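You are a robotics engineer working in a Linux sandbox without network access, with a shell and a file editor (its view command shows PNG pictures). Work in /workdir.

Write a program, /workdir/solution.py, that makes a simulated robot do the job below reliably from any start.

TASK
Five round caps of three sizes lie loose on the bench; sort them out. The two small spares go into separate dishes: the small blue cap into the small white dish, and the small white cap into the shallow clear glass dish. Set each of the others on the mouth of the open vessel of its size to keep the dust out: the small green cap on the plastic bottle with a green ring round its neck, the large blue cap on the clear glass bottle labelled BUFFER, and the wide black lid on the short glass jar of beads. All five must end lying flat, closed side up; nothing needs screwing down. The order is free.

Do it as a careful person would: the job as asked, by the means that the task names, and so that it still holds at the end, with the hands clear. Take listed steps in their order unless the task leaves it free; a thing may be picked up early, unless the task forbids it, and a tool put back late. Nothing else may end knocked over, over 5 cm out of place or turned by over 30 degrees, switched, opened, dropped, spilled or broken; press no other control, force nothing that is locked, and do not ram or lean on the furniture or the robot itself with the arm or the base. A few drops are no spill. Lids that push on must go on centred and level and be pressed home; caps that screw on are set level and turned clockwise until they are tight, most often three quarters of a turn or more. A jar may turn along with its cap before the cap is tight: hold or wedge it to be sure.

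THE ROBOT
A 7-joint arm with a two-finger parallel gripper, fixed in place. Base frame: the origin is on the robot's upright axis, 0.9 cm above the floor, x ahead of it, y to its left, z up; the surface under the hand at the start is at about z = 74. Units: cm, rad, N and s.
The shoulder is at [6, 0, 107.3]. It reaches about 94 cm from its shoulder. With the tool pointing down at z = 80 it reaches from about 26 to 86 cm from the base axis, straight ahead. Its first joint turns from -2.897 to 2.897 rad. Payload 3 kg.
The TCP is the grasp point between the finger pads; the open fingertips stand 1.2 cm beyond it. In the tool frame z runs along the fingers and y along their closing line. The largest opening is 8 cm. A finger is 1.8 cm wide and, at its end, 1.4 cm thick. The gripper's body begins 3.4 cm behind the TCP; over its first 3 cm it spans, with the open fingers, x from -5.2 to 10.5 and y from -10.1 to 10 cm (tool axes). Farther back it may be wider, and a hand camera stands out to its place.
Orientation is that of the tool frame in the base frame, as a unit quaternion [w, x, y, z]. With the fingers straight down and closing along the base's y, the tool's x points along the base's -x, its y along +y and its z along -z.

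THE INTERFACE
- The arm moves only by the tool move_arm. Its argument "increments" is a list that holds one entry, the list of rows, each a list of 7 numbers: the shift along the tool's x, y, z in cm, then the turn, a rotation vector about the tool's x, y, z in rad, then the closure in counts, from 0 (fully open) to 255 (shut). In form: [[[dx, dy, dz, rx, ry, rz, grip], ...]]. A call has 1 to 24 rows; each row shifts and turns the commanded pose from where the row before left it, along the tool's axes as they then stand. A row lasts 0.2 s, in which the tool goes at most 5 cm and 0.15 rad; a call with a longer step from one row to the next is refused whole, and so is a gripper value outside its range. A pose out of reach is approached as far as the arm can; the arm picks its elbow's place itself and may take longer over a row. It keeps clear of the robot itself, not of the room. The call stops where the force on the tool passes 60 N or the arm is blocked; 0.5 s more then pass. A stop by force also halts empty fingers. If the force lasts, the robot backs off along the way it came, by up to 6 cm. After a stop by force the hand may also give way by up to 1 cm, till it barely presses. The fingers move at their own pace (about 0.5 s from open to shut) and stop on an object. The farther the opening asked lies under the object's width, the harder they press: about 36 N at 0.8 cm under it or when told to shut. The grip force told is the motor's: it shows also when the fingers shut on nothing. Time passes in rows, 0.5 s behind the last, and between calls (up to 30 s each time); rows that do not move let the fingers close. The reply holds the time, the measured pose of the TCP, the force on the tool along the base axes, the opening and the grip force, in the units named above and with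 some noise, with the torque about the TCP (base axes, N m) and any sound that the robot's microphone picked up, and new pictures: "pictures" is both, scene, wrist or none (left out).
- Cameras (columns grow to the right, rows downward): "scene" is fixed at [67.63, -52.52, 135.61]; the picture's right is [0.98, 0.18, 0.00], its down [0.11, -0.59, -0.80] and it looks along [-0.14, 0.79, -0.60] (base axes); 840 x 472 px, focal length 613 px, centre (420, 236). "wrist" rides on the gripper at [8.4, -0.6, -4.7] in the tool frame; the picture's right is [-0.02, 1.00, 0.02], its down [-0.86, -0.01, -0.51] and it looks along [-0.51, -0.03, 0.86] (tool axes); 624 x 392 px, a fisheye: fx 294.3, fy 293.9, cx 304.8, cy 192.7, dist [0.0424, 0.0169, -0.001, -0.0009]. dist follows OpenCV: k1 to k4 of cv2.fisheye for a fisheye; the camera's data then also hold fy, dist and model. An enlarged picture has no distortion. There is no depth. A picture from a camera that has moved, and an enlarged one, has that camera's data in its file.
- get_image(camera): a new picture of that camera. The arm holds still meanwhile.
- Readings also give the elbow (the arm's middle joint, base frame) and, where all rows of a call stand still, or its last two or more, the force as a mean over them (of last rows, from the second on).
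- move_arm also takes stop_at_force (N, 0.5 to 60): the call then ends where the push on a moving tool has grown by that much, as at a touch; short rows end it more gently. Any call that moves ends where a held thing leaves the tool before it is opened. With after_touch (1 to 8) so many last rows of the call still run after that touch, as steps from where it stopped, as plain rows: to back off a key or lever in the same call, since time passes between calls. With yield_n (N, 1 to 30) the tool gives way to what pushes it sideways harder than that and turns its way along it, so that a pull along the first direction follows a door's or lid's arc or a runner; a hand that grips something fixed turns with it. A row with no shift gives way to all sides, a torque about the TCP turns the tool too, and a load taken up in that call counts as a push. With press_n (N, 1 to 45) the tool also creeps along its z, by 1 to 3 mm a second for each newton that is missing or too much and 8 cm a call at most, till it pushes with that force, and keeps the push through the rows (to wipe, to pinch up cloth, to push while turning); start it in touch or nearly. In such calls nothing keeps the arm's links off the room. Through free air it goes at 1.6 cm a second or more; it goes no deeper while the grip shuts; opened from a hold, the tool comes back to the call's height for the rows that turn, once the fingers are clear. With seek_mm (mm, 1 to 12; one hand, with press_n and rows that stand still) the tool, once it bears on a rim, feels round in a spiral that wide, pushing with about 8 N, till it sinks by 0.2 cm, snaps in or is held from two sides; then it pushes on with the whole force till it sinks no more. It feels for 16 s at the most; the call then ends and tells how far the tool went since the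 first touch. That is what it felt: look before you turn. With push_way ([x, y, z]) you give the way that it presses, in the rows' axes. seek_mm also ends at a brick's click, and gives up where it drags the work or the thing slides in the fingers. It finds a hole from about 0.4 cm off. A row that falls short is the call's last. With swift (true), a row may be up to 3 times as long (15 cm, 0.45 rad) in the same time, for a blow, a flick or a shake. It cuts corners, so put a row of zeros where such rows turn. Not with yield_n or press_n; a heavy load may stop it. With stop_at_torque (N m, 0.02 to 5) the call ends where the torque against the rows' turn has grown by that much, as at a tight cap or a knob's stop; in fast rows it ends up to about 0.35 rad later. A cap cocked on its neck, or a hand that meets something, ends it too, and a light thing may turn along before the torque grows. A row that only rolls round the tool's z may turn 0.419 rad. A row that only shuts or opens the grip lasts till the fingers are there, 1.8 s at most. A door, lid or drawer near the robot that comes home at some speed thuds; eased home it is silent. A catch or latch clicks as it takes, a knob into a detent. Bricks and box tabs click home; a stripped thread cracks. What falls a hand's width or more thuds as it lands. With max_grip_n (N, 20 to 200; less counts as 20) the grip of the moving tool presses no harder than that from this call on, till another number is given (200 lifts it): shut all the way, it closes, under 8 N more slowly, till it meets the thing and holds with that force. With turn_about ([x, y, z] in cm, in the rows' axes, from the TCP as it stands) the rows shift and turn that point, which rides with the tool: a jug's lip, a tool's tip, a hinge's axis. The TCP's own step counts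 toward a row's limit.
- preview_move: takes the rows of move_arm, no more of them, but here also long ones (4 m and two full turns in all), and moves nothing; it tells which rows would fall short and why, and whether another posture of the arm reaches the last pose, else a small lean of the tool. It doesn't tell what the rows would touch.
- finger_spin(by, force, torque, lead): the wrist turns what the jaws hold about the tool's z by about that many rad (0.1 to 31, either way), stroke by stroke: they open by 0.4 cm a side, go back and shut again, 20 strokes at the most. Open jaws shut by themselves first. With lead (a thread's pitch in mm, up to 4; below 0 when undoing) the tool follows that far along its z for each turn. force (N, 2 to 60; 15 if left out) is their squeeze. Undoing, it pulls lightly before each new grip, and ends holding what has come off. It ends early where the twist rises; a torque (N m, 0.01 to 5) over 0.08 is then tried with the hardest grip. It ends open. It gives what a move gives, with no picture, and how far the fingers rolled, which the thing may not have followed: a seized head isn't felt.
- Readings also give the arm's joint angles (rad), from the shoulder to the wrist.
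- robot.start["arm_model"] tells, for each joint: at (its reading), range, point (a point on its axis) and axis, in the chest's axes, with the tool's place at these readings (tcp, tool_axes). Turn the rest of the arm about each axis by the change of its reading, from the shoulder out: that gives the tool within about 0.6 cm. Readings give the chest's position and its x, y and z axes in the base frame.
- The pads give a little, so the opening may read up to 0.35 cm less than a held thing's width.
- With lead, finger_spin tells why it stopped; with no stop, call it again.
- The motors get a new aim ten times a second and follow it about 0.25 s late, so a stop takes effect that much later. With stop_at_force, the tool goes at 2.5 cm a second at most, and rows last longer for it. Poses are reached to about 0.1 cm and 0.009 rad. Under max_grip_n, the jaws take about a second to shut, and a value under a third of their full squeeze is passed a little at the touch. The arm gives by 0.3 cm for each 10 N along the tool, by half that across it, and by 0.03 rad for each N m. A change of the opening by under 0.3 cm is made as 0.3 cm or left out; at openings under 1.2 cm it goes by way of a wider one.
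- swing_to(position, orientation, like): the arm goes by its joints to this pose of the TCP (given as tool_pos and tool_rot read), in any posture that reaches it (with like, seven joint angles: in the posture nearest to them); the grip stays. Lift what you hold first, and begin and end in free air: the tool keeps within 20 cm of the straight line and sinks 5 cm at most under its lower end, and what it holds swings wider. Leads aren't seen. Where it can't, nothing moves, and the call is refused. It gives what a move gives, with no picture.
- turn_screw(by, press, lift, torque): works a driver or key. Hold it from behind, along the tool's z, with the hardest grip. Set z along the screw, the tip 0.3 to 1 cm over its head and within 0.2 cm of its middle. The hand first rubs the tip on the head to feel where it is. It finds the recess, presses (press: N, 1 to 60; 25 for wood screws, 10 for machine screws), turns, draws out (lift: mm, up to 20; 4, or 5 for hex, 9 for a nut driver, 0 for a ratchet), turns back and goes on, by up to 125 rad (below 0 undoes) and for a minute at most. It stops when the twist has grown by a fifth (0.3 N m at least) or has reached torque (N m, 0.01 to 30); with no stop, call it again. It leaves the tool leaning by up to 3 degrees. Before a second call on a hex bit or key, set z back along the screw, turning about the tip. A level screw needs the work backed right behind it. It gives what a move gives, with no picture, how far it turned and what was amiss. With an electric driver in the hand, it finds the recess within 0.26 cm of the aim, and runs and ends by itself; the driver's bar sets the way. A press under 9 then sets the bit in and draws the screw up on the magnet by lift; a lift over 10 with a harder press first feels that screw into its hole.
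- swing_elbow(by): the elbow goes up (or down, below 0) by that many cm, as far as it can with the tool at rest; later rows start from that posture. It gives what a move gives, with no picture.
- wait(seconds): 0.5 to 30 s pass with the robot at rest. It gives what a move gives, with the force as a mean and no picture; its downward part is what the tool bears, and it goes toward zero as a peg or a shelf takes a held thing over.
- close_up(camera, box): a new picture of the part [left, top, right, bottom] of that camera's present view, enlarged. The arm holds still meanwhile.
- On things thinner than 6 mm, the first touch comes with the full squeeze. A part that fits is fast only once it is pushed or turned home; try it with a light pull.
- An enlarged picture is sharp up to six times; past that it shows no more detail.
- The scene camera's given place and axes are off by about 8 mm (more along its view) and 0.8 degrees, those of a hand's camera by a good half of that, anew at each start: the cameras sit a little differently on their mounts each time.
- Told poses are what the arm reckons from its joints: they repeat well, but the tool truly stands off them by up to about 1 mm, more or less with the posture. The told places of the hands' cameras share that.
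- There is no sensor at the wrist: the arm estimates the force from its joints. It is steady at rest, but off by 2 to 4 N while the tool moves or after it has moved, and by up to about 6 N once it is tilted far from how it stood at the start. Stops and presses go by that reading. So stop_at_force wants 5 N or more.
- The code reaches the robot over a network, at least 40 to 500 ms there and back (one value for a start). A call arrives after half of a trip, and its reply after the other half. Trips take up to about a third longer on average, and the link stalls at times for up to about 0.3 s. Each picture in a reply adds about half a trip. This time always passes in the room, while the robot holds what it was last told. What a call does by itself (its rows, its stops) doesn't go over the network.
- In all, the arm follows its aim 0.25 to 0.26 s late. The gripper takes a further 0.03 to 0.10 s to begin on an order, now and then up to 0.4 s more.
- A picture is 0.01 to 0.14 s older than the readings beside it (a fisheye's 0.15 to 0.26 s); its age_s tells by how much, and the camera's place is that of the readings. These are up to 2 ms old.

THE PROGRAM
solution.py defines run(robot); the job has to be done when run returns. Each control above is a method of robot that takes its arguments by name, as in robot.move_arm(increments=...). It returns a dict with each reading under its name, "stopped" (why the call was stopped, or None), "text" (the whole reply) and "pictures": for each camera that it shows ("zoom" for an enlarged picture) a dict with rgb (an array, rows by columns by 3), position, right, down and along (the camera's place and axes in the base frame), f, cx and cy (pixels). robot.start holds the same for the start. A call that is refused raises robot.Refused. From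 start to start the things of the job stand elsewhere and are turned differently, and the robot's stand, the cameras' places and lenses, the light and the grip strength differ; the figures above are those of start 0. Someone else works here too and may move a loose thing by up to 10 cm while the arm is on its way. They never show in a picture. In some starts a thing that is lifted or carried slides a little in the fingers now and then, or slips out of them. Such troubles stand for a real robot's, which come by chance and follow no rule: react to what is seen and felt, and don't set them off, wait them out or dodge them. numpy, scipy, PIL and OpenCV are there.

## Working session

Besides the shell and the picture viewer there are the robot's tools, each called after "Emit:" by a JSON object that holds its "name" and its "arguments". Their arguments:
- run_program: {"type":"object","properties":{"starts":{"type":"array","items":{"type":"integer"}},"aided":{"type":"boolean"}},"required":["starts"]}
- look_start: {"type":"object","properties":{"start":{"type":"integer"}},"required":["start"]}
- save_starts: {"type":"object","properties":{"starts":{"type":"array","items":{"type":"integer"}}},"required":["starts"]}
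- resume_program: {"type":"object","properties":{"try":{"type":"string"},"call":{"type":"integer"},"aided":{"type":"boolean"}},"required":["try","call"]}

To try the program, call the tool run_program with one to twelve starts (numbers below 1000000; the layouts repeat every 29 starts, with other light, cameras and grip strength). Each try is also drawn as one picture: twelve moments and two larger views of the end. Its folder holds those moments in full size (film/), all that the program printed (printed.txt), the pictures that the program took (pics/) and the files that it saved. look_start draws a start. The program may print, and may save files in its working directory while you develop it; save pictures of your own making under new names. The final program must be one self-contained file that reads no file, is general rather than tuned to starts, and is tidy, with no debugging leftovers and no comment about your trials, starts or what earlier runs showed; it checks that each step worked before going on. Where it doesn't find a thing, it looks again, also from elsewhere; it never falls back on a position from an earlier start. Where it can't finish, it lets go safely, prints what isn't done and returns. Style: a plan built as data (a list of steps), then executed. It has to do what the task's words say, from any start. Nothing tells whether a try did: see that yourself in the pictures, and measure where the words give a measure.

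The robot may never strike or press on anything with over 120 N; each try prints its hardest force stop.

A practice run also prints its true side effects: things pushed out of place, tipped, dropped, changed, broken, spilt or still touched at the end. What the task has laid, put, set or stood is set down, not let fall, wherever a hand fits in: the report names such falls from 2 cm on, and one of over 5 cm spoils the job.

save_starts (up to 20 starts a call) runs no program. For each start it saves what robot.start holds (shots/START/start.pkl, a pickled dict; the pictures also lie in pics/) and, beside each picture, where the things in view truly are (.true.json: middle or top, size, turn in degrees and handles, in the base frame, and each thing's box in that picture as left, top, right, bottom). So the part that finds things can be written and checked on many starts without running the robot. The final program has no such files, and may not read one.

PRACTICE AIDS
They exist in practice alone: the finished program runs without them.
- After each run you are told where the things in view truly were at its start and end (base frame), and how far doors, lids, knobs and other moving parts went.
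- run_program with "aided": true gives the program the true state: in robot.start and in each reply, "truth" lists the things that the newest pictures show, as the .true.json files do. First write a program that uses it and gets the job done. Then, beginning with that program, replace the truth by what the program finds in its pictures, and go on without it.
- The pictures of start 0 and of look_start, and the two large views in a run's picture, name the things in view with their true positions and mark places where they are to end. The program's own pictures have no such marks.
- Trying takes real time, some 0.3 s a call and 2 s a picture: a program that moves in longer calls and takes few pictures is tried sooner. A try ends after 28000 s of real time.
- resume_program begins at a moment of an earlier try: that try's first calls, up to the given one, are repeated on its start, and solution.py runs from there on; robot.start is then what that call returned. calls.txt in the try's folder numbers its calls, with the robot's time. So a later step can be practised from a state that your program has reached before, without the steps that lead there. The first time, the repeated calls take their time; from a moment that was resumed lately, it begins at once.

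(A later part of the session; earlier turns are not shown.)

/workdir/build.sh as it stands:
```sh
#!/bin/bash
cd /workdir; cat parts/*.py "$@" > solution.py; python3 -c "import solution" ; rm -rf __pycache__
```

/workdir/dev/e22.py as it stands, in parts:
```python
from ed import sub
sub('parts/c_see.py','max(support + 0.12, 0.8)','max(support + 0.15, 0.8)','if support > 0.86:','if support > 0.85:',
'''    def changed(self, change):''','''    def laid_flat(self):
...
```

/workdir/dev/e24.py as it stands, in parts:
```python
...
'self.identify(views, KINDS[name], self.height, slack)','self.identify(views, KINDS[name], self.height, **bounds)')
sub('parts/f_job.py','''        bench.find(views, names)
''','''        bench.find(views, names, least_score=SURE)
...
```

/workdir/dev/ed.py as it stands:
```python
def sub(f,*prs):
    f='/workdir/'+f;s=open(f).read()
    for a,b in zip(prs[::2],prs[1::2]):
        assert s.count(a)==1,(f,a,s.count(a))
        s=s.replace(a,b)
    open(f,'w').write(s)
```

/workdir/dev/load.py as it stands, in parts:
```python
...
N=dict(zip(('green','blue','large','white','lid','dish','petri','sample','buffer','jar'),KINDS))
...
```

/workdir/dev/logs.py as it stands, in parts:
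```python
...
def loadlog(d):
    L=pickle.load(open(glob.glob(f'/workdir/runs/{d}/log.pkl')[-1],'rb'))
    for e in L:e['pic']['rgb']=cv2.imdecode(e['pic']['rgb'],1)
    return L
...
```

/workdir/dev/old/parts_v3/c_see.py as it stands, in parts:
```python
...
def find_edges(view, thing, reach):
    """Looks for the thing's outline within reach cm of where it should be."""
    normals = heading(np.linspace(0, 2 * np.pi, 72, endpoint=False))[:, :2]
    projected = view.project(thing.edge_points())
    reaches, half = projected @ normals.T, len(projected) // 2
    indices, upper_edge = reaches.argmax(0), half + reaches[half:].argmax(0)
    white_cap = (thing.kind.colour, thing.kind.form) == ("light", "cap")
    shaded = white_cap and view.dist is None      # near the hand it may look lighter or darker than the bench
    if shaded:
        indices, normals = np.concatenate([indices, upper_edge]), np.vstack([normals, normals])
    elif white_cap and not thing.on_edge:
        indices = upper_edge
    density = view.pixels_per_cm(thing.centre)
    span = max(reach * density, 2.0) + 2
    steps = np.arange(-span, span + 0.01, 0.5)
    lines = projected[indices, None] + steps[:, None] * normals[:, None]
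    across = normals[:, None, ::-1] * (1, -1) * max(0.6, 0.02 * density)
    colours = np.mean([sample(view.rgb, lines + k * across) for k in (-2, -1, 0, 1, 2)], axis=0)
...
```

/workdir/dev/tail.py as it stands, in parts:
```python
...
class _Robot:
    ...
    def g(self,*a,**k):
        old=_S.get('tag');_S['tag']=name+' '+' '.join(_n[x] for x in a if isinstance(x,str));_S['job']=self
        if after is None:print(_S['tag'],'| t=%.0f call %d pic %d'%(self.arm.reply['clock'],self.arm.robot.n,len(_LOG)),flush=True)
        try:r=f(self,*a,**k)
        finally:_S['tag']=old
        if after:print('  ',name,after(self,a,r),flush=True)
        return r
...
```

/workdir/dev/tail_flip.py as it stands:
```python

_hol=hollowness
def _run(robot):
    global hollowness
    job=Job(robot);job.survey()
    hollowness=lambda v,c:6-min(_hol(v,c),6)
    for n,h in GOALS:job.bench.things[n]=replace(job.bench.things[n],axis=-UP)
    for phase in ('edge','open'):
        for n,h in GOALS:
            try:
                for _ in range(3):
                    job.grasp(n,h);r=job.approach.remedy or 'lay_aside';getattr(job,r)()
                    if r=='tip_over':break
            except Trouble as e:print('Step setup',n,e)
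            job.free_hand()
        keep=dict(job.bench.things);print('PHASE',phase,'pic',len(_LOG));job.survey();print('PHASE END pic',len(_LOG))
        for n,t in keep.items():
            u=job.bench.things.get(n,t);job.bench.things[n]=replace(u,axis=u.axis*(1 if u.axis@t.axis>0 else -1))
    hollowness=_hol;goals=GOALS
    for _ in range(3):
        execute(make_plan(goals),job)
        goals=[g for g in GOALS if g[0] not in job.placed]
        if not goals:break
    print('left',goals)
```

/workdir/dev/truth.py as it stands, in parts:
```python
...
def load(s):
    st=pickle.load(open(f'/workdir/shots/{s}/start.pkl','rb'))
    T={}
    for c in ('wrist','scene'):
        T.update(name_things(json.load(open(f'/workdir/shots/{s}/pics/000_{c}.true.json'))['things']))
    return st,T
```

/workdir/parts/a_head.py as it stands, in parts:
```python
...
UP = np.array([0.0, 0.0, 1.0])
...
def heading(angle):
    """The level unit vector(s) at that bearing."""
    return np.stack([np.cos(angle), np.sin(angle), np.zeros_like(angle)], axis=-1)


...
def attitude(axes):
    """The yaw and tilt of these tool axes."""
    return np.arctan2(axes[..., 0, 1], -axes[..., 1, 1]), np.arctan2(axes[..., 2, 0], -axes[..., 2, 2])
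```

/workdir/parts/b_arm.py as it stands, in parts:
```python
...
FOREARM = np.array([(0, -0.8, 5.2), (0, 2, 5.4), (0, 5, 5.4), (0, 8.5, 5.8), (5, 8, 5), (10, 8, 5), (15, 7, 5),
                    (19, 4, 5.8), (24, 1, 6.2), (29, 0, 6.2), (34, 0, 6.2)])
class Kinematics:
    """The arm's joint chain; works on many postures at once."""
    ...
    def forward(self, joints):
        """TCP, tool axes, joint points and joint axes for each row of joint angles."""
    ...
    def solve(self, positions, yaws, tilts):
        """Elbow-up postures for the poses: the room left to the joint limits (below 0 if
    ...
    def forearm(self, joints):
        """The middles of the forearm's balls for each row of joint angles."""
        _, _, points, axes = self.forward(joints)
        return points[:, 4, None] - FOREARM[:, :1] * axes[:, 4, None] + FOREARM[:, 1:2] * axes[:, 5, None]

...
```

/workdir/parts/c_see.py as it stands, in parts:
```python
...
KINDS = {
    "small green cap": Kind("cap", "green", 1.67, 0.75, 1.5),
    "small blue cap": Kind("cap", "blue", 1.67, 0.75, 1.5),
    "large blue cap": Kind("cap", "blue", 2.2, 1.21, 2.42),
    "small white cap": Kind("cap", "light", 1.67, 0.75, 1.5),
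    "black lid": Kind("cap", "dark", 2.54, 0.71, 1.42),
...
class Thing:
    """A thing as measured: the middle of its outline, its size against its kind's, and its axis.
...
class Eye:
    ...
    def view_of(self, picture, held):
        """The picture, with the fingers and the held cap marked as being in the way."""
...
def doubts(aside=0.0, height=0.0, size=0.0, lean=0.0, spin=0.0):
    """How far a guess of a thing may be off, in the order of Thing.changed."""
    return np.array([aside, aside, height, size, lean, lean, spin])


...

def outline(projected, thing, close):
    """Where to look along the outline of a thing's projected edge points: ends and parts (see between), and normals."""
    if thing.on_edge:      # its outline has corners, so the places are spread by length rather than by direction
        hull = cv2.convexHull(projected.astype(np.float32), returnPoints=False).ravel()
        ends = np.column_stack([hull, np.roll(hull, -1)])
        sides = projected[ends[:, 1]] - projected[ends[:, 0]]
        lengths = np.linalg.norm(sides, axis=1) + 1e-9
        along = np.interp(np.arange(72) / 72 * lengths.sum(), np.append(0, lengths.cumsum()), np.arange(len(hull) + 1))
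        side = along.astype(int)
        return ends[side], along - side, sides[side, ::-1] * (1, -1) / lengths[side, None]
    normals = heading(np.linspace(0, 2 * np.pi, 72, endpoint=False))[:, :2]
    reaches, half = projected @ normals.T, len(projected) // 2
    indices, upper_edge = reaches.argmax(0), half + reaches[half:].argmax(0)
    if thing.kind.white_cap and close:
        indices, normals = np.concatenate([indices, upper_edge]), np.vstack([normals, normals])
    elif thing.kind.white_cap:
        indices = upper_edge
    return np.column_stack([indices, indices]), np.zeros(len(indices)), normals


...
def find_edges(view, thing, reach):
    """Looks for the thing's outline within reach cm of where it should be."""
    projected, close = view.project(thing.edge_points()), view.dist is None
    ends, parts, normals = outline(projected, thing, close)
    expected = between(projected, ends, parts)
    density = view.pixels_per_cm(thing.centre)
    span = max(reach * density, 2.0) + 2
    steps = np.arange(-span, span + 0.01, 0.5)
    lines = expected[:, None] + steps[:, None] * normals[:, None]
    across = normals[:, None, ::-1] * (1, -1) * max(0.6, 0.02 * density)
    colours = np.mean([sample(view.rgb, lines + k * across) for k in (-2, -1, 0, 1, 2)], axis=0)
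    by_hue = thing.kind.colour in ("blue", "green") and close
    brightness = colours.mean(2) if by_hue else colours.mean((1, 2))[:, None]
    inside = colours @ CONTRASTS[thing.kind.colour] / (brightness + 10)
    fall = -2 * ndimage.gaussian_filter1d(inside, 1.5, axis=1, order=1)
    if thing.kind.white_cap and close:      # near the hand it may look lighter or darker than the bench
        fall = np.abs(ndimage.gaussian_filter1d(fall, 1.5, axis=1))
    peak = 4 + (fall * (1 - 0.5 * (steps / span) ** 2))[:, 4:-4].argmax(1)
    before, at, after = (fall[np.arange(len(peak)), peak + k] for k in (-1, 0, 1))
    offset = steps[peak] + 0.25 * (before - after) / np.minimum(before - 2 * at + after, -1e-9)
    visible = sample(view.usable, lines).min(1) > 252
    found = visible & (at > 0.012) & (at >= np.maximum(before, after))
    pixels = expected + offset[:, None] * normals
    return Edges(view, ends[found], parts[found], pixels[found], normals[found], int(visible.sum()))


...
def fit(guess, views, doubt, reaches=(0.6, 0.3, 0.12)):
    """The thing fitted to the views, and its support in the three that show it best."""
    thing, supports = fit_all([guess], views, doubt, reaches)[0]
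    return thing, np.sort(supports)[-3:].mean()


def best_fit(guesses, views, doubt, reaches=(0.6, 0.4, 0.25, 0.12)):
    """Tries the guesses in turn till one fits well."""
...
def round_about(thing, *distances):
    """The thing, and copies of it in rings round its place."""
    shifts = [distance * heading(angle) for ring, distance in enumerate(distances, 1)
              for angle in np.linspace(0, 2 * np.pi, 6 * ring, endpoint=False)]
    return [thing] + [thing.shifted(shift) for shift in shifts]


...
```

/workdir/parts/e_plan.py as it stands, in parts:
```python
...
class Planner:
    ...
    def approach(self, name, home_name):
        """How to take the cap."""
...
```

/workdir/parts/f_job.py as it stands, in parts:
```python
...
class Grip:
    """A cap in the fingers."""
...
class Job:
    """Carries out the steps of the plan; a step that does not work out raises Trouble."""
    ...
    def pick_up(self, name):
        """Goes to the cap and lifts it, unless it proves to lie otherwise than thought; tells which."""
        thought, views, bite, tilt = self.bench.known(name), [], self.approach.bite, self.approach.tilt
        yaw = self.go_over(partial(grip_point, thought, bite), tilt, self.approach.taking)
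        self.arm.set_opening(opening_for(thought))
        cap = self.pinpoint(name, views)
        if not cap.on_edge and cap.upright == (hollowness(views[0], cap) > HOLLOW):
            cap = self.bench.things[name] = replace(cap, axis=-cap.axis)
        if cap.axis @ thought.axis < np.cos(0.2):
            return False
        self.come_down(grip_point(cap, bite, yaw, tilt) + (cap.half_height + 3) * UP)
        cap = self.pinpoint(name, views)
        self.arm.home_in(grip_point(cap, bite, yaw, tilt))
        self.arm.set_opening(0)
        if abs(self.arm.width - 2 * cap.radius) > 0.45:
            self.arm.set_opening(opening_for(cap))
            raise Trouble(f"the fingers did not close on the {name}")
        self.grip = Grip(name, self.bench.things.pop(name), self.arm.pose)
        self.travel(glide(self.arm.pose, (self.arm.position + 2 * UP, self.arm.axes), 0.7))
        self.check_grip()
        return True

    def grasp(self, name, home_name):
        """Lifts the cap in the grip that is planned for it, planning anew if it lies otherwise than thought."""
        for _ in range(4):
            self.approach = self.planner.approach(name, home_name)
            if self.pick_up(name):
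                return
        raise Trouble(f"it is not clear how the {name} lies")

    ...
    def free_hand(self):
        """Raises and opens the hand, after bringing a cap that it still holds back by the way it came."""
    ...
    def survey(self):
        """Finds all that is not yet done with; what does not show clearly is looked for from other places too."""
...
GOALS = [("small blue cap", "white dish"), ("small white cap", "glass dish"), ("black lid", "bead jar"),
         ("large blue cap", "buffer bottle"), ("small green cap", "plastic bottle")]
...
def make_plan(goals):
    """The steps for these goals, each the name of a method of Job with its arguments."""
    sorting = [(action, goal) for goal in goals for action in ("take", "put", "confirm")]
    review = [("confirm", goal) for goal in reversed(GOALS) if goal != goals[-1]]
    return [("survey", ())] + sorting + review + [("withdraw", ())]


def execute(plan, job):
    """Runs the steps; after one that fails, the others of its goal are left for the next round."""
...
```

View /workdir/dev/m1.png

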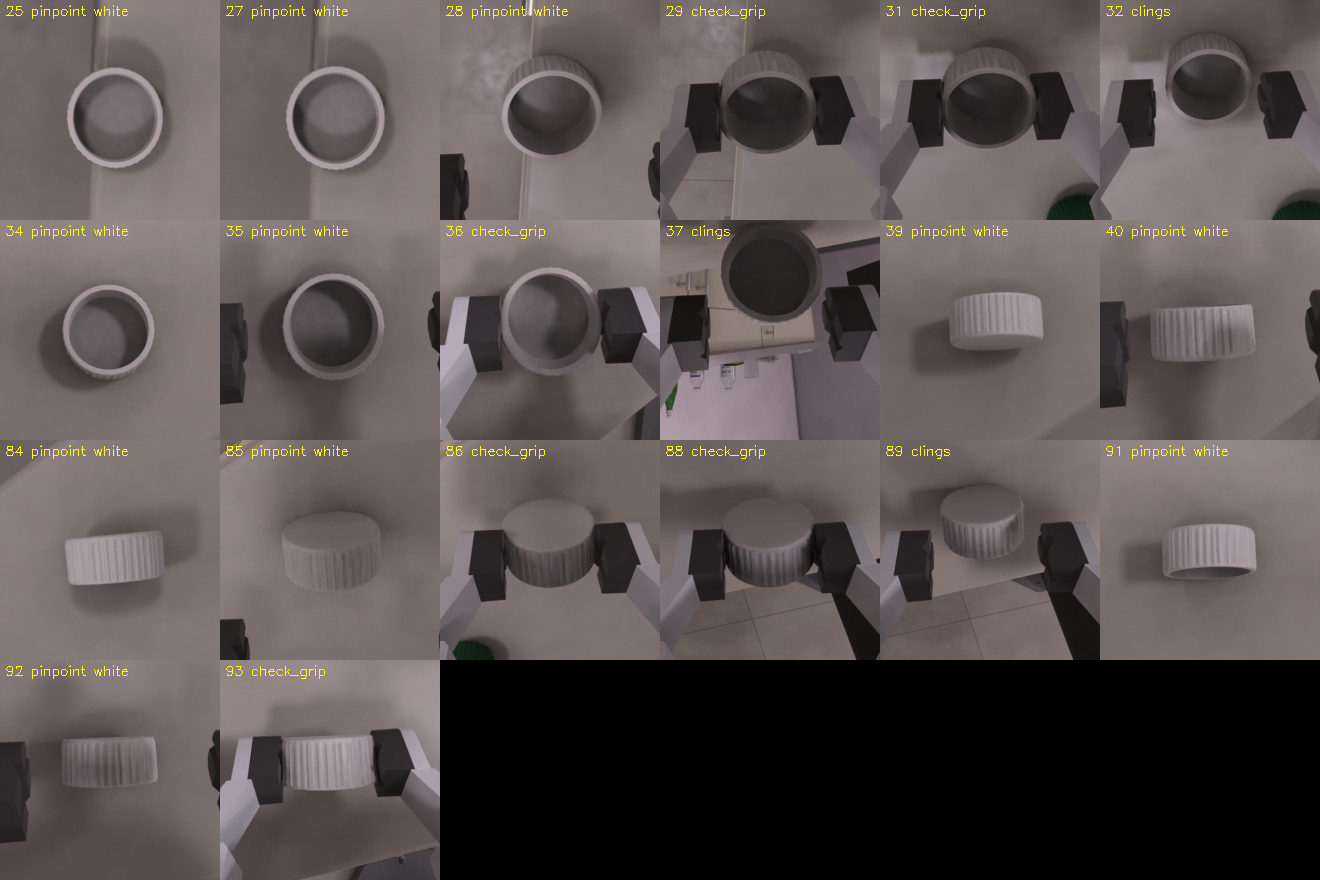

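```bash
cd /workdir && python3 - <<'E'
import sys; sys.path.insert(0,'dev')
from ed import sub
sub('parts/c_see.py',
'def outline(projected, thing, close):','def outline(projected, thing, shaded):',
'''    if thing.kind.white_cap and close:
        indices''','''    if shaded:
        indices''',
'''    ends, parts, normals = outline(projected, thing, close)
''','''    # Near the hand a white cap may look lighter or darker than the bench; only its open rim is always light.
    shaded = close and thing.kind.white_cap and (thing.upright or thing.on_edge)
    ends, parts, normals = outline(projected, thing, shaded)
''',
'''    if thing.kind.white_cap and close:      # near the hand it may look lighter or darker than the bench
''','''    if shaded:
''')
sub('parts/f_job.py',
'''        self.grip = Grip(name, self.bench.things.pop(name), self.arm.pose)
''','''        least_scale = (self.arm.width - 0.03) / (2 * cap.kind.radius)
        self.grip = Grip(name, replace(self.bench.things.pop(name), scale=max(cap.scale, least_scale)), self.arm.pose)
''')
open('dev/tail_flip.py','w').write('''
_hol=hollowness;_real=_run
def _run(robot):
    global hollowness
    job=Job(robot);job.survey()
    hollowness=lambda v,c:6-min(_hol(v,c),6)
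    for n,h in [GOALS[i] for i in (0,1,3,4)]:
        job.bench.things[n]=replace(job.bench.things[n],axis=-UP)
        try:
            for _ in range(3):
                job.grasp(n,h);r=job.approach.remedy or 'lay_aside';getattr(job,r)()
                if r=='tip_over':break
        except Trouble as e:print('Step setup',n,e)
        job.free_hand()
    hollowness=_hol;goals=GOALS;print('PHASE real')
    for _ in range(5):
        execute(make_plan(goals),job)
        goals=[g for g in GOALS if g[0] not in job.placed]
        if not goals:break
    print('left',goals)
''')
E
cd dev; python3 - <<'E'
exec(open('t12.py').read().split("if __name__")[0])
L=loadlog('034_start5028')
for ii in ((27,28),(34,35)):
    V=[view_of(L[i]) for i in ii];g=Thing(KINDS[N['white']],np.array(L[ii[0]]['T']['white']['centre'])+.1,1.013,-UP);D=doubts(.5,.15,.03,0,.2)
    t,s=best_fit(round_about(g,.7),V[:1],D);s2=fit(t,V[1:],D,(.3,.2,.12))[1];t,_=fit(t,V,D,(.4,.2,.12));print(ii,t.centre-g.centre+.1,'%.3f %.2f %.2f'%(t.scale,s,s2))
import glob
r=[]
for f in glob.glob('../runs/0[12]*/out.txt')[-40:]:
    for m in re.finditer(r'check_grip (\w+) .*s=([\d.]+) .* w ([\d.]+)',open(f).read()):r.append(float(m[3])-2*KINDS[N[m[1]]].radius*float(m[2]))
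print(len(r),np.percentile(r,[0,5,50,95,99,100]))
E
cd ..; ./build.sh dev/tail.py dev/tail_flip.py
```

```text
(27, 28) [ 0.12 -0.04  0.04] 1.003 0.96 0.82
(34, 35) [-0.04 -0.06  0.09] 1.000 0.96 1.00
339 [-0.35 -0.13 -0.08 -0.04  0.12  0.14]
```

```bash
cd /workdir && python3 - <<'E'
import sys; sys.path.insert(0,'dev')
from ed import sub
sub('parts/f_job.py',
'''        least_scale = (self.arm.width - 0.03) / (2 * cap.kind.radius)
        self.grip = Grip(name, replace(self.bench.things.pop(name), scale=max(cap.scale, least_scale)), self.arm.pose)
''','''        self.grip = Grip(name, self.bench.things.pop(name), self.arm.pose)
''')
E
./build.sh dev/tail.py dev/tail_flip.py
```

```text
(no output)
```

Emit:
{"name": "run_program", "arguments": {"starts": [5028,5022,5020], "aided": true}}

```text
start 5028: the program ran to its end; ended at 2390 s after 1770 calls; force stops 0; side effects: none; picture: runs/035_start5028/film.png
truly, at the start (base frame, cm): bottle cap middle [57.6, 34.2, 76.4], turned -84.0 degrees; weighing dish middle [69.9, 24.9, 76.7], turned -21.0 degrees; bottle cap middle [23.7, 57.5, 76.4], turned -57.0 degrees; petri dish middle [15.1, 77.0, 76.3], turned 141.0 degrees; bottle cap middle [35.7, 54.7, 76.4], turned -1.0 degrees; sample bottle middle [27.1, 74.2, 83.1], turned 37.0 degrees; cap middle [38.5, 44.9, 76.9], turned -5.0 degrees; lab bottle middle [48.4, 52.4, 82.0], turned -41.0 degrees; jar lid middle [52.7, 45.0, 76.3], turned -84.0 degrees; bead jar middle [66.4, 38.3, 80.0], turned -70.0 degrees
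truly, at the end (base frame, cm): bottle cap middle [69.9, 24.9, 76.8], turned -180.0 degrees; weighing dish middle [69.9, 24.9, 76.7], turned -21.0 degrees; bottle cap middle [15.3, 77.1, 76.8], turned 143.0 degrees; petri dish middle [15.2, 77.1, 76.3], turned 141.0 degrees; bottle cap middle [27.1, 74.1, 90.3], turned -49.0 degrees; sample bottle middle [27.1, 74.1, 83.1], turned 37.0 degrees; cap middle [48.6, 52.6, 88.2], turned 53.0 degrees; lab bottle middle [48.6, 52.6, 82.0], turned -41.0 degrees; jar lid middle [66.4, 38.3, 84.3], turned -129.0 degrees; bead jar middle [66.4, 38.3, 80.0], turned -70.0 degrees; conical flask middle [66.7, 48.2, 82.9], turned 2.0 degrees
truly, parts that move: top bench drawer slides from 0 (shut) to 446 (open) mm: 0 at the start, 0 to 0 on the way, 0 at the end; stirrer plate stir dial turns from 0 (shut) to 180 (open) degrees: 0 at the start, 0 to 0 on the way, 0 at the end; stirrer plate heat dial turns from 270 (shut) to 0 (open) degrees: 270 at the start, 270 to 270 on the way, 270 at the end; dial turns from 0 (shut) to 355 (open) degrees: 0 at the start, 0 to 0 on the way, 0 at the end; left glassware cupboard door turns from 0 (shut) to 108 (open) degrees: 0 at the start, 0 to 0 on the way, 0 at the end; second bench drawer slides from 0 (shut) to 446 (open) mm: 0 at the start, 0 to 0 on the way, 0 at the end; lab balance tare button slides from 0 (shut) to 2 (open) mm: -0 at the start, -0 to -0 on the way, -0 at the end; distiller power switch turns from 0 (shut) to 50 (open) degrees: -0 at the start, -0 to -0 on the way, -0 at the end
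Step setup small blue cap stopped in row 6: the held thing left the tool; the commanded pose is now the measured one
Step 'take small blue cap' failed: stopped in row 7: the held thing left the tool; the commanded pose is now the measured one
Step 'take small white cap' failed: the small white cap is not to be found
left []

start 5022: the program ran to its end; ended at 2327 s after 1474 calls; force stops 0; side effects: none; picture: runs/035_start5022/film.png
truly, at the start (base frame, cm): bottle cap middle [66.0, 2.2, 85.2], turned -95.0 degrees; weighing dish middle [79.0, 12.4, 85.6], turned 29.0 degrees; bottle cap middle [33.9, 30.4, 85.2], turned -49.0 degrees; petri dish middle [9.0, 56.8, 85.1], turned 156.0 degrees; bottle cap middle [42.2, 34.4, 85.2], turned -85.0 degrees; sample bottle middle [61.2, 57.0, 92.7], turned -173.0 degrees; cap middle [46.1, 18.7, 85.7], turned -88.0 degrees; lab bottle middle [50.8, 36.4, 91.5], turned 56.0 degrees; jar lid middle [61.3, 19.7, 85.2], turned 7.0 degrees; bead jar middle [71.0, 22.1, 89.3], turned 41.0 degrees
truly, at the end (base frame, cm): bottle cap middle [79.1, 11.7, 85.6], turned 53.0 degrees; weighing dish middle [79.0, 12.4, 85.6], turned 29.0 degrees; bottle cap middle [9.0, 56.8, 85.6], turned 107.0 degrees; petri dish middle [9.0, 56.8, 85.1], turned 156.0 degrees; bottle cap middle [61.2, 56.8, 100.8], turned -166.0 degrees; sample bottle middle [61.2, 56.8, 92.7], turned -173.0 degrees; cap middle [50.8, 36.5, 98.4], turned -63.0 degrees; lab bottle middle [50.8, 36.5, 91.5], turned 56.0 degrees; jar lid middle [71.0, 22.1, 94.1], turned -3.0 degrees; bead jar middle [71.0, 22.1, 89.3], turned 41.0 degrees; conical flask middle [84.6, 24.6, 92.5], turned -15.0 degrees; lab beaker middle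 [73.5, 36.8, 89.2], turned 9.0 degrees
truly, parts that move: stirrer plate heat dial turns from 270 (shut) to 0 (open) degrees: 270 at the start, 270 to 270 on the way, 270 at the end; stirrer plate stir dial turns from 0 (shut) to 180 (open) degrees: 0 at the start, 0 to 0 on the way, 0 at the end; lab balance tare button slides from 0 (shut) to 2 (open) mm: -0 at the start, -0 to -0 on the way, -0 at the end; lab balance side door slides from 0 (shut) to 114 (open) mm: 0 at the start, 0 to 0 on the way, 0 at the end
Step 'take small blue cap' failed: stopped in row 5: the arm was blocked (forearm on something outside); the commanded pose is now the measured one
Step 'take small white cap' failed: the small white cap is no longer where it was seen
Step 'take large blue cap' failed: the large blue cap is no longer where it was seen
left []

start 5020: the program ran to its end; ended at 1561 s after 1157 calls; force stops 0; side effects: none; picture: runs/035_start5020/film.png
truly, at the start (base frame, cm): bottle cap middle [47.7, 34.9, 75.4], turned -96.0 degrees; weighing dish middle [62.9, 32.5, 75.8], turned 124.0 degrees; bottle cap middle [25.8, 61.4, 75.4], turned -48.0 degrees; petri dish middle [22.5, 72.3, 75.4], turned 170.0 degrees; bottle cap middle [31.8, 55.2, 75.4], turned -11.0 degrees; sample bottle middle [38.9, 71.6, 82.1], turned -3.0 degrees; cap middle [36.6, 46.1, 75.9], turned 4.0 degrees; lab bottle middle [47.5, 58.5, 81.1], turned -144.0 degrees; jar lid middle [49.4, 47.6, 75.4], turned -53.0 degrees; bead jar middle [56.9, 41.6, 79.1], turned 155.0 degrees
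truly, at the end (base frame, cm): bottle cap middle [62.9, 32.5, 75.8], turned -26.0 degrees; weighing dish middle [62.9, 32.5, 75.8], turned 124.0 degrees; bottle cap middle [22.4, 72.4, 75.8], turned 130.0 degrees; petri dish middle [22.5, 72.3, 75.4], turned 170.0 degrees; bottle cap middle [38.9, 71.6, 89.4], turned -20.0 degrees; sample bottle middle [38.9, 71.6, 82.1], turned -3.0 degrees; cap middle [47.4, 58.5, 87.2], turned 44.0 degrees; lab bottle middle [47.4, 58.5, 81.1], turned -144.0 degrees; jar lid middle [57.0, 41.7, 83.3], turned -68.0 degrees; bead jar middle [57.0, 41.7, 79.1], turned 155.0 degrees; conical flask middle [65.8, 54.2, 81.0], turned 13.0 degrees
truly, parts that move: top bench drawer slides from 0 (shut) to 445 (open) mm: 0 at the start, 0 to 0 on the way, 0 at the end; stirrer plate stir dial turns from 0 (shut) to 180 (open) degrees: 0 at the start, 0 to 0 on the way, 0 at the end; stirrer plate heat dial turns from 270 (shut) to 0 (open) degrees: 270 at the start, 270 to 270 on the way, 270 at the end; left glassware cupboard door turns from 0 (shut) to 108 (open) degrees: 0 at the start, 0 to 0 on the way, 0 at the end; second bench drawer slides from 0 (shut) to 445 (open) mm: 0 at the start, 0 to 0 on the way, 0 at the end; third bench drawer slides from 0 (shut) to 445 (open) mm: 0 at the start, 0 to 0 on the way, 0 at the end
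Step 'put large blue cap' failed: stopped in row 6: the held thing left the tool; the commanded pose is now the measured one
left []
```

```bash
cd /workdir && ./build.sh; grep -v "^      " runs/035_start5022/out.txt | grep -B9 -A1 -m1 "blocked" | cut -c1-190; grep -v "^      " runs/035_start5022/out.txt | grep -B4 "no longer" | cut -c1-140; grep -n -i -m3 -B2 "block\|stop" runs/035_start5022/calls.txt | head -8
```

```text
   carry rows 14 mean 4.4 max 4.8
   STOP stopped in row 20: the force on the tool changed by as much as was asked; the commanded pose now lies on the r [66.07, 1.14, 86.7] [0.7, 1.0, -0.2] 3.6
   feel True 2.13
   clings False sup 0.05 truth {'centre': [65.7, 2.1, 86.2], 'tilt': 90}
   let_go at [66.06  1.1  90.67]
   approach bite 1.85 tilt 53 mark 1.55 tip_over shift None cpu 1
   go_over roll -2.18 tilt 53 mark 1.55
   pinpoint blue [65.62  1.89 86.24] s=1.131 lean=89.4 err [-0.08 -0.21] z 0.04 tilt 90 sup [0.99] pic 80 hollow 0.93
   pinpoint blue [65.63  1.88 86.18] s=1.135 lean=89.3 err [-0.07 -0.22] z -0.02 tilt 90 sup [0.99 0.94] pic 81 hollow 0.15
   STOP stopped in row 5: the arm was blocked (forearm on something outside); the commanded pose is now the measured o [65.77, 1.71, 92.16] [-0.7, 1.7, -1.4] 5.1
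Step 'take small blue cap' failed: stopped in row 5: the arm was blocked (forearm on something outside); the commanded pose is now the measured one
   let_go at [32.24 30.76 90.82]
   approach bite 1.87 tilt 53 mark 1.12 tip_over shift None cpu 1
   go_over roll -0.29 tilt 53 mark 1.12
   pinpoint white [33.01 31.28 86.26] s=1.138 lean=89.8 err [ 0.01 -0.12] z 0.06 tilt 89 sup [0.92] pic 116 hollow 1.30
Step 'take small white cap' failed: the small white cap is no longer where it was seen
--
   let_go at [43.88 19.49 91.38]
   approach bite 2.47 tilt 53 mark 1.27 tip_over shift None cpu 1
   go_over roll -1.83 tilt 53 mark 1.27
   pinpoint large [43.87 19.6  86.85] s=1.132 lean=89.5 err [-0.13 -0.1 ] z 0.05 tilt 90 sup [0.94] pic 183 hollow 0.86
Step 'take large blue cap' failed: the large blue cap is no longer where it was seen
```

```bash
cd /workdir/dev && python3 - <<'E'
exec(open('t12.py').read().split("if __name__")[0])
import pickle
st=pickle.load(open('../shots/5022/start.pkl','rb'));K=Kinematics(st);L=loadlog('035_start5022')
p,R=L[81]['tool'];y,t=attitude(R);print(p,y,t,st['pictures']['scene']['position'])
room,J=K.solve(np.array([[65.77,1.71,92.16]]),np.array([y]),np.array([t]));print(room,J);print(K.forward(J)[2][0]);print(np.c_[K.forearm(J)[0],FOREARM[:,2]][[0,3,5,7,10]])
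ims=[cv2.resize(L[i]['pic']['rgb'][...,::-1],(213,213),interpolation=cv2.INTER_AREA) for i in (80,81,116,117,183,184)]
a=cv2.resize(st['pictures']['scene']['rgb'][...,::-1],(700,393));b=cv2.resize(L[79]['pic']['rgb'][...,::-1],(578,393))
cv2.imwrite('m1.png',np.vstack([np.hstack([a,b]),np.hstack(ims)]))
for ii,n in(((116,117),'white'),((183,184),'large')):
    V=[view_of(L[i]) for i in ii];g=Thing(KINDS[N[n]],np.array(L[ii[0]]['T'][n]['centre']),1.13,heading(attitude(L[ii[0]]['tool'][1])[0]));D=doubts(.5,.15,.03,.05,.2)
    t,s=best_fit(round_about(g,.7),V[:1],D);u,s2=best_fit(round_about(t,.7),V[1:],D);print(n,t.centre,s,u.centre,s2,[L[i]['T'][n]['centre'] for i in ii])
E
grep -v "^      " ../runs/035_start5022/out.txt | grep -E "^(take|tip_over|lay)|blocked" | grep -B2 -A2 -m1 blocked | cut -c1-80; ls ../runs/035_start5022/film
```

```text
[65.38  2.18 91.84] -0.8412614634296127 0.9270371769788159 [114.87   1.09 159.41]
[0.83] [[ 0.32  0.3  -0.18  2.2  -1.53  0.69 -0.85]]
[[  5.99   0.01 107.29]
 [  5.99   0.01 107.29]
 [ 14.88   2.97 137.46]
 [ 22.7    4.02 135.07]
 [ 52.15   7.05 109.26]
 [ 52.15   7.05 109.26]
 [ 60.44   7.67  98.16]]
[[ 52.79   7.14 109.74   5.2 ]
 [ 45.4    6.14 104.17   5.8 ]
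 [ 39.82   5.73 112.47   5.  ]
 [ 37.62   5.74 122.07   5.8 ]
 [ 31.83   5.47 136.47   6.2 ]]
white [33.01 31.27 86.21] 0.9166666666666666 [33.08 31.23 86.18] 0.8472222222222222 [[33.0, 31.4, 86.2], [33.0, 31.4, 86.2]]
large [43.88 19.6  86.8 ] 0.9722222222222222 [43.95 19.59 86.79] 0.8055555555555556 [[44.0, 19.7, 86.8], [44.0, 19.7, 86.8]]
take blue dish | t=496 call 313 pic 72
tip_over  | t=565 call 339 pic 78
   STOP stopped in row 5: the arm was blocked (forearm on something outside); th
Step 'take small blue cap' failed: stopped in row 5: the arm was blocked (forear
take white petri | t=606 call 359 pic 82
00_0s.png
01_53s.png
02_106s.png
03_212s.png
04_333s.png
05_522s.png
06_859s.png
07_1057s.png
08_1305s.png
09_1612s.png
10_1986s.png
11_2327s.png
```

View /workdir/dev/m1.png

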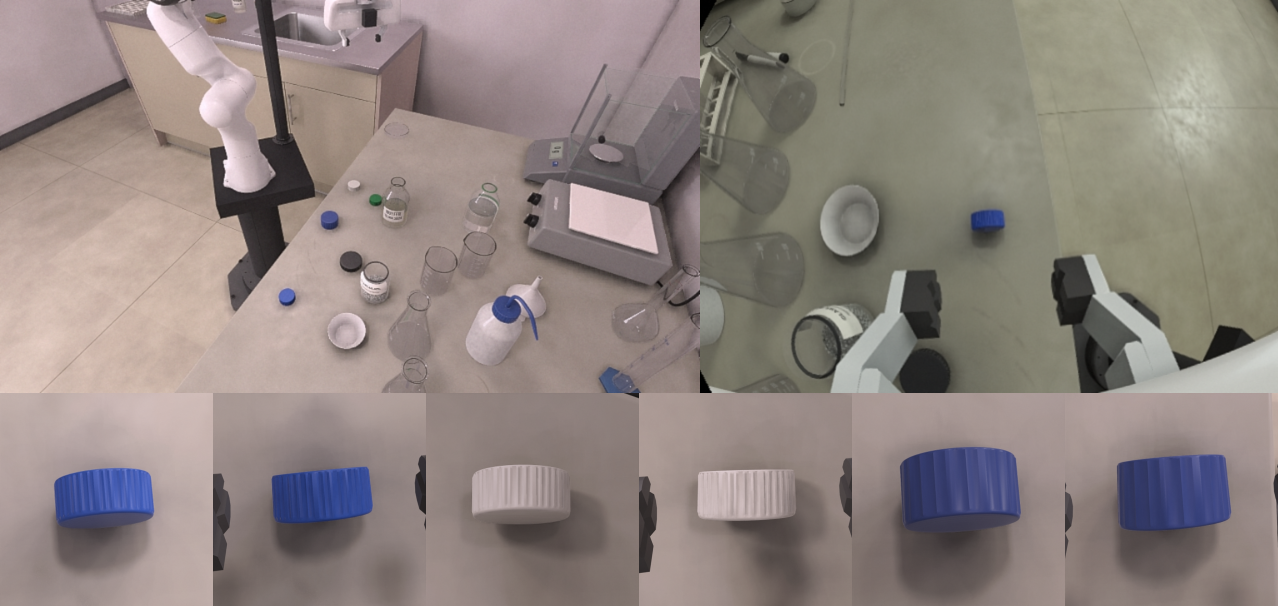

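```bash
cd /workdir && sed -n 350,360p runs/035_start5022/calls.txt | tr '\n' ';'; cat > solution.py <<'E'
def run(robot):
    print(robot.start['joint angles'], robot.start['elbow'], robot.start['tool_pos'])
    robot.get_image(camera='scene')
    raise SystemExit('probe only')
E
```

```text
350 588.3 s get_image;351 590.1 s move_arm;352 591.3 s wait;353 591.6 s close_up;354 593.3 s move_arm;355 598.9 s move_arm;356 601.3 s move_arm;357 602.5 s wait;358 602.8 s close_up;359 605.5 s move_arm;360 607.9 s move_arm;
```

Emit:
{"name": "resume_program", "arguments": {"try": "035_start5022", "call": 356}}

```text
start 5022: the program crashed; ended at 602 s after 1 calls; force stops 0; side effects: none; picture: runs/036_start5022/film.png
truly, at the start (base frame, cm): bottle cap middle [66.0, 2.2, 85.2], turned -95.0 degrees; weighing dish middle [79.0, 12.4, 85.6], turned 29.0 degrees; bottle cap middle [33.9, 30.4, 85.2], turned -49.0 degrees; petri dish middle [9.0, 56.8, 85.1], turned 156.0 degrees; bottle cap middle [42.2, 34.4, 85.2], turned -85.0 degrees; sample bottle middle [61.2, 57.0, 92.7], turned -173.0 degrees; cap middle [46.1, 18.7, 85.7], turned -88.0 degrees; lab bottle middle [50.8, 36.4, 91.5], turned 56.0 degrees; jar lid middle [61.3, 19.7, 85.2], turned 7.0 degrees; bead jar middle [71.0, 22.1, 89.3], turned 41.0 degrees
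truly, at the end (base frame, cm): bottle cap middle [65.7, 2.1, 86.2], turned -137.0 degrees; weighing dish middle [79.0, 12.4, 85.6], turned 29.0 degrees; bottle cap middle [32.8, 30.4, 86.3], turned -102.0 degrees; petri dish middle [9.0, 56.8, 85.1], turned 156.0 degrees; bottle cap middle [38.0, 54.9, 85.2], turned -85.0 degrees; sample bottle middle [61.2, 57.0, 92.7], turned -173.0 degrees; cap middle [45.2, 18.7, 86.8], turned -126.0 degrees; lab bottle middle [50.8, 36.4, 91.5], turned 56.0 degrees; jar lid middle [61.3, 19.7, 85.2], turned 7.0 degrees; bead jar middle [71.0, 22.1, 89.3], turned 41.0 degrees; conical flask middle [84.6, 24.6, 92.5], turned -15.0 degrees; conical flask middle [95.4, 18.3, 92.5], turned -30.0 degrees; lab beaker middle [73.5, 36.8, 89.2], turned 9.0 degrees; conical flask middle [101.4, 7.9, 92.5], turned -65.0 degrees; stirring rod middle [102.5, -5.9, 84.7], turned -42.0 degrees; wash bottle middle [92.7, 39.2, 94.8], turned -179.0 degrees
truly, parts that move: stirrer plate heat dial turns from 270 (shut) to 0 (open) degrees: 270 at the start, 270 to 270 on the way, 270 at the end; stirrer plate stir dial turns from 0 (shut) to 180 (open) degrees: 0 at the start, 0 to 0 on the way, 0 at the end; lab balance tare button slides from 0 (shut) to 2 (open) mm: -0 at the start, -0 to -0 on the way, -0 at the end; top bench drawer slides from 0 (shut) to 500 (open) mm: 0 at the start, 0 to 0 on the way, 0 at the end; lab balance side door slides from 0 (shut) to 114 (open) mm: 0 at the start, 0 to 0 on the way, 0 at the end; left glassware cupboard door turns from 0 (shut) to 108 (open) degrees: 0 at the start, 0 to 0 on the way, 0 at the end; right glassware cupboard door turns from 0 (shut) to 108 (open) degrees: 0 at the start,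 0 to 0 on the way, 0 at the end; second bench drawer slides from 0 (shut) to 500 (open) mm: 0 at the start, 0 to 0 on the way, 0 at the end
[-1.684, -1.077, 1.916, 2.328, 0.51, 0.115, -2.19] [16.99, 28.11, 119.79] [65.37, 2.19, 91.81]
probe only
```

```bash
cd /workdir && ./build.sh; d=$(ls -d runs/*_start5022 | tail -1); cp $(ls $d/pics/*scene.png | tail -1) dev/m2.png; ls $d/pics
```

```text
400_scene.json
400_scene.png
```

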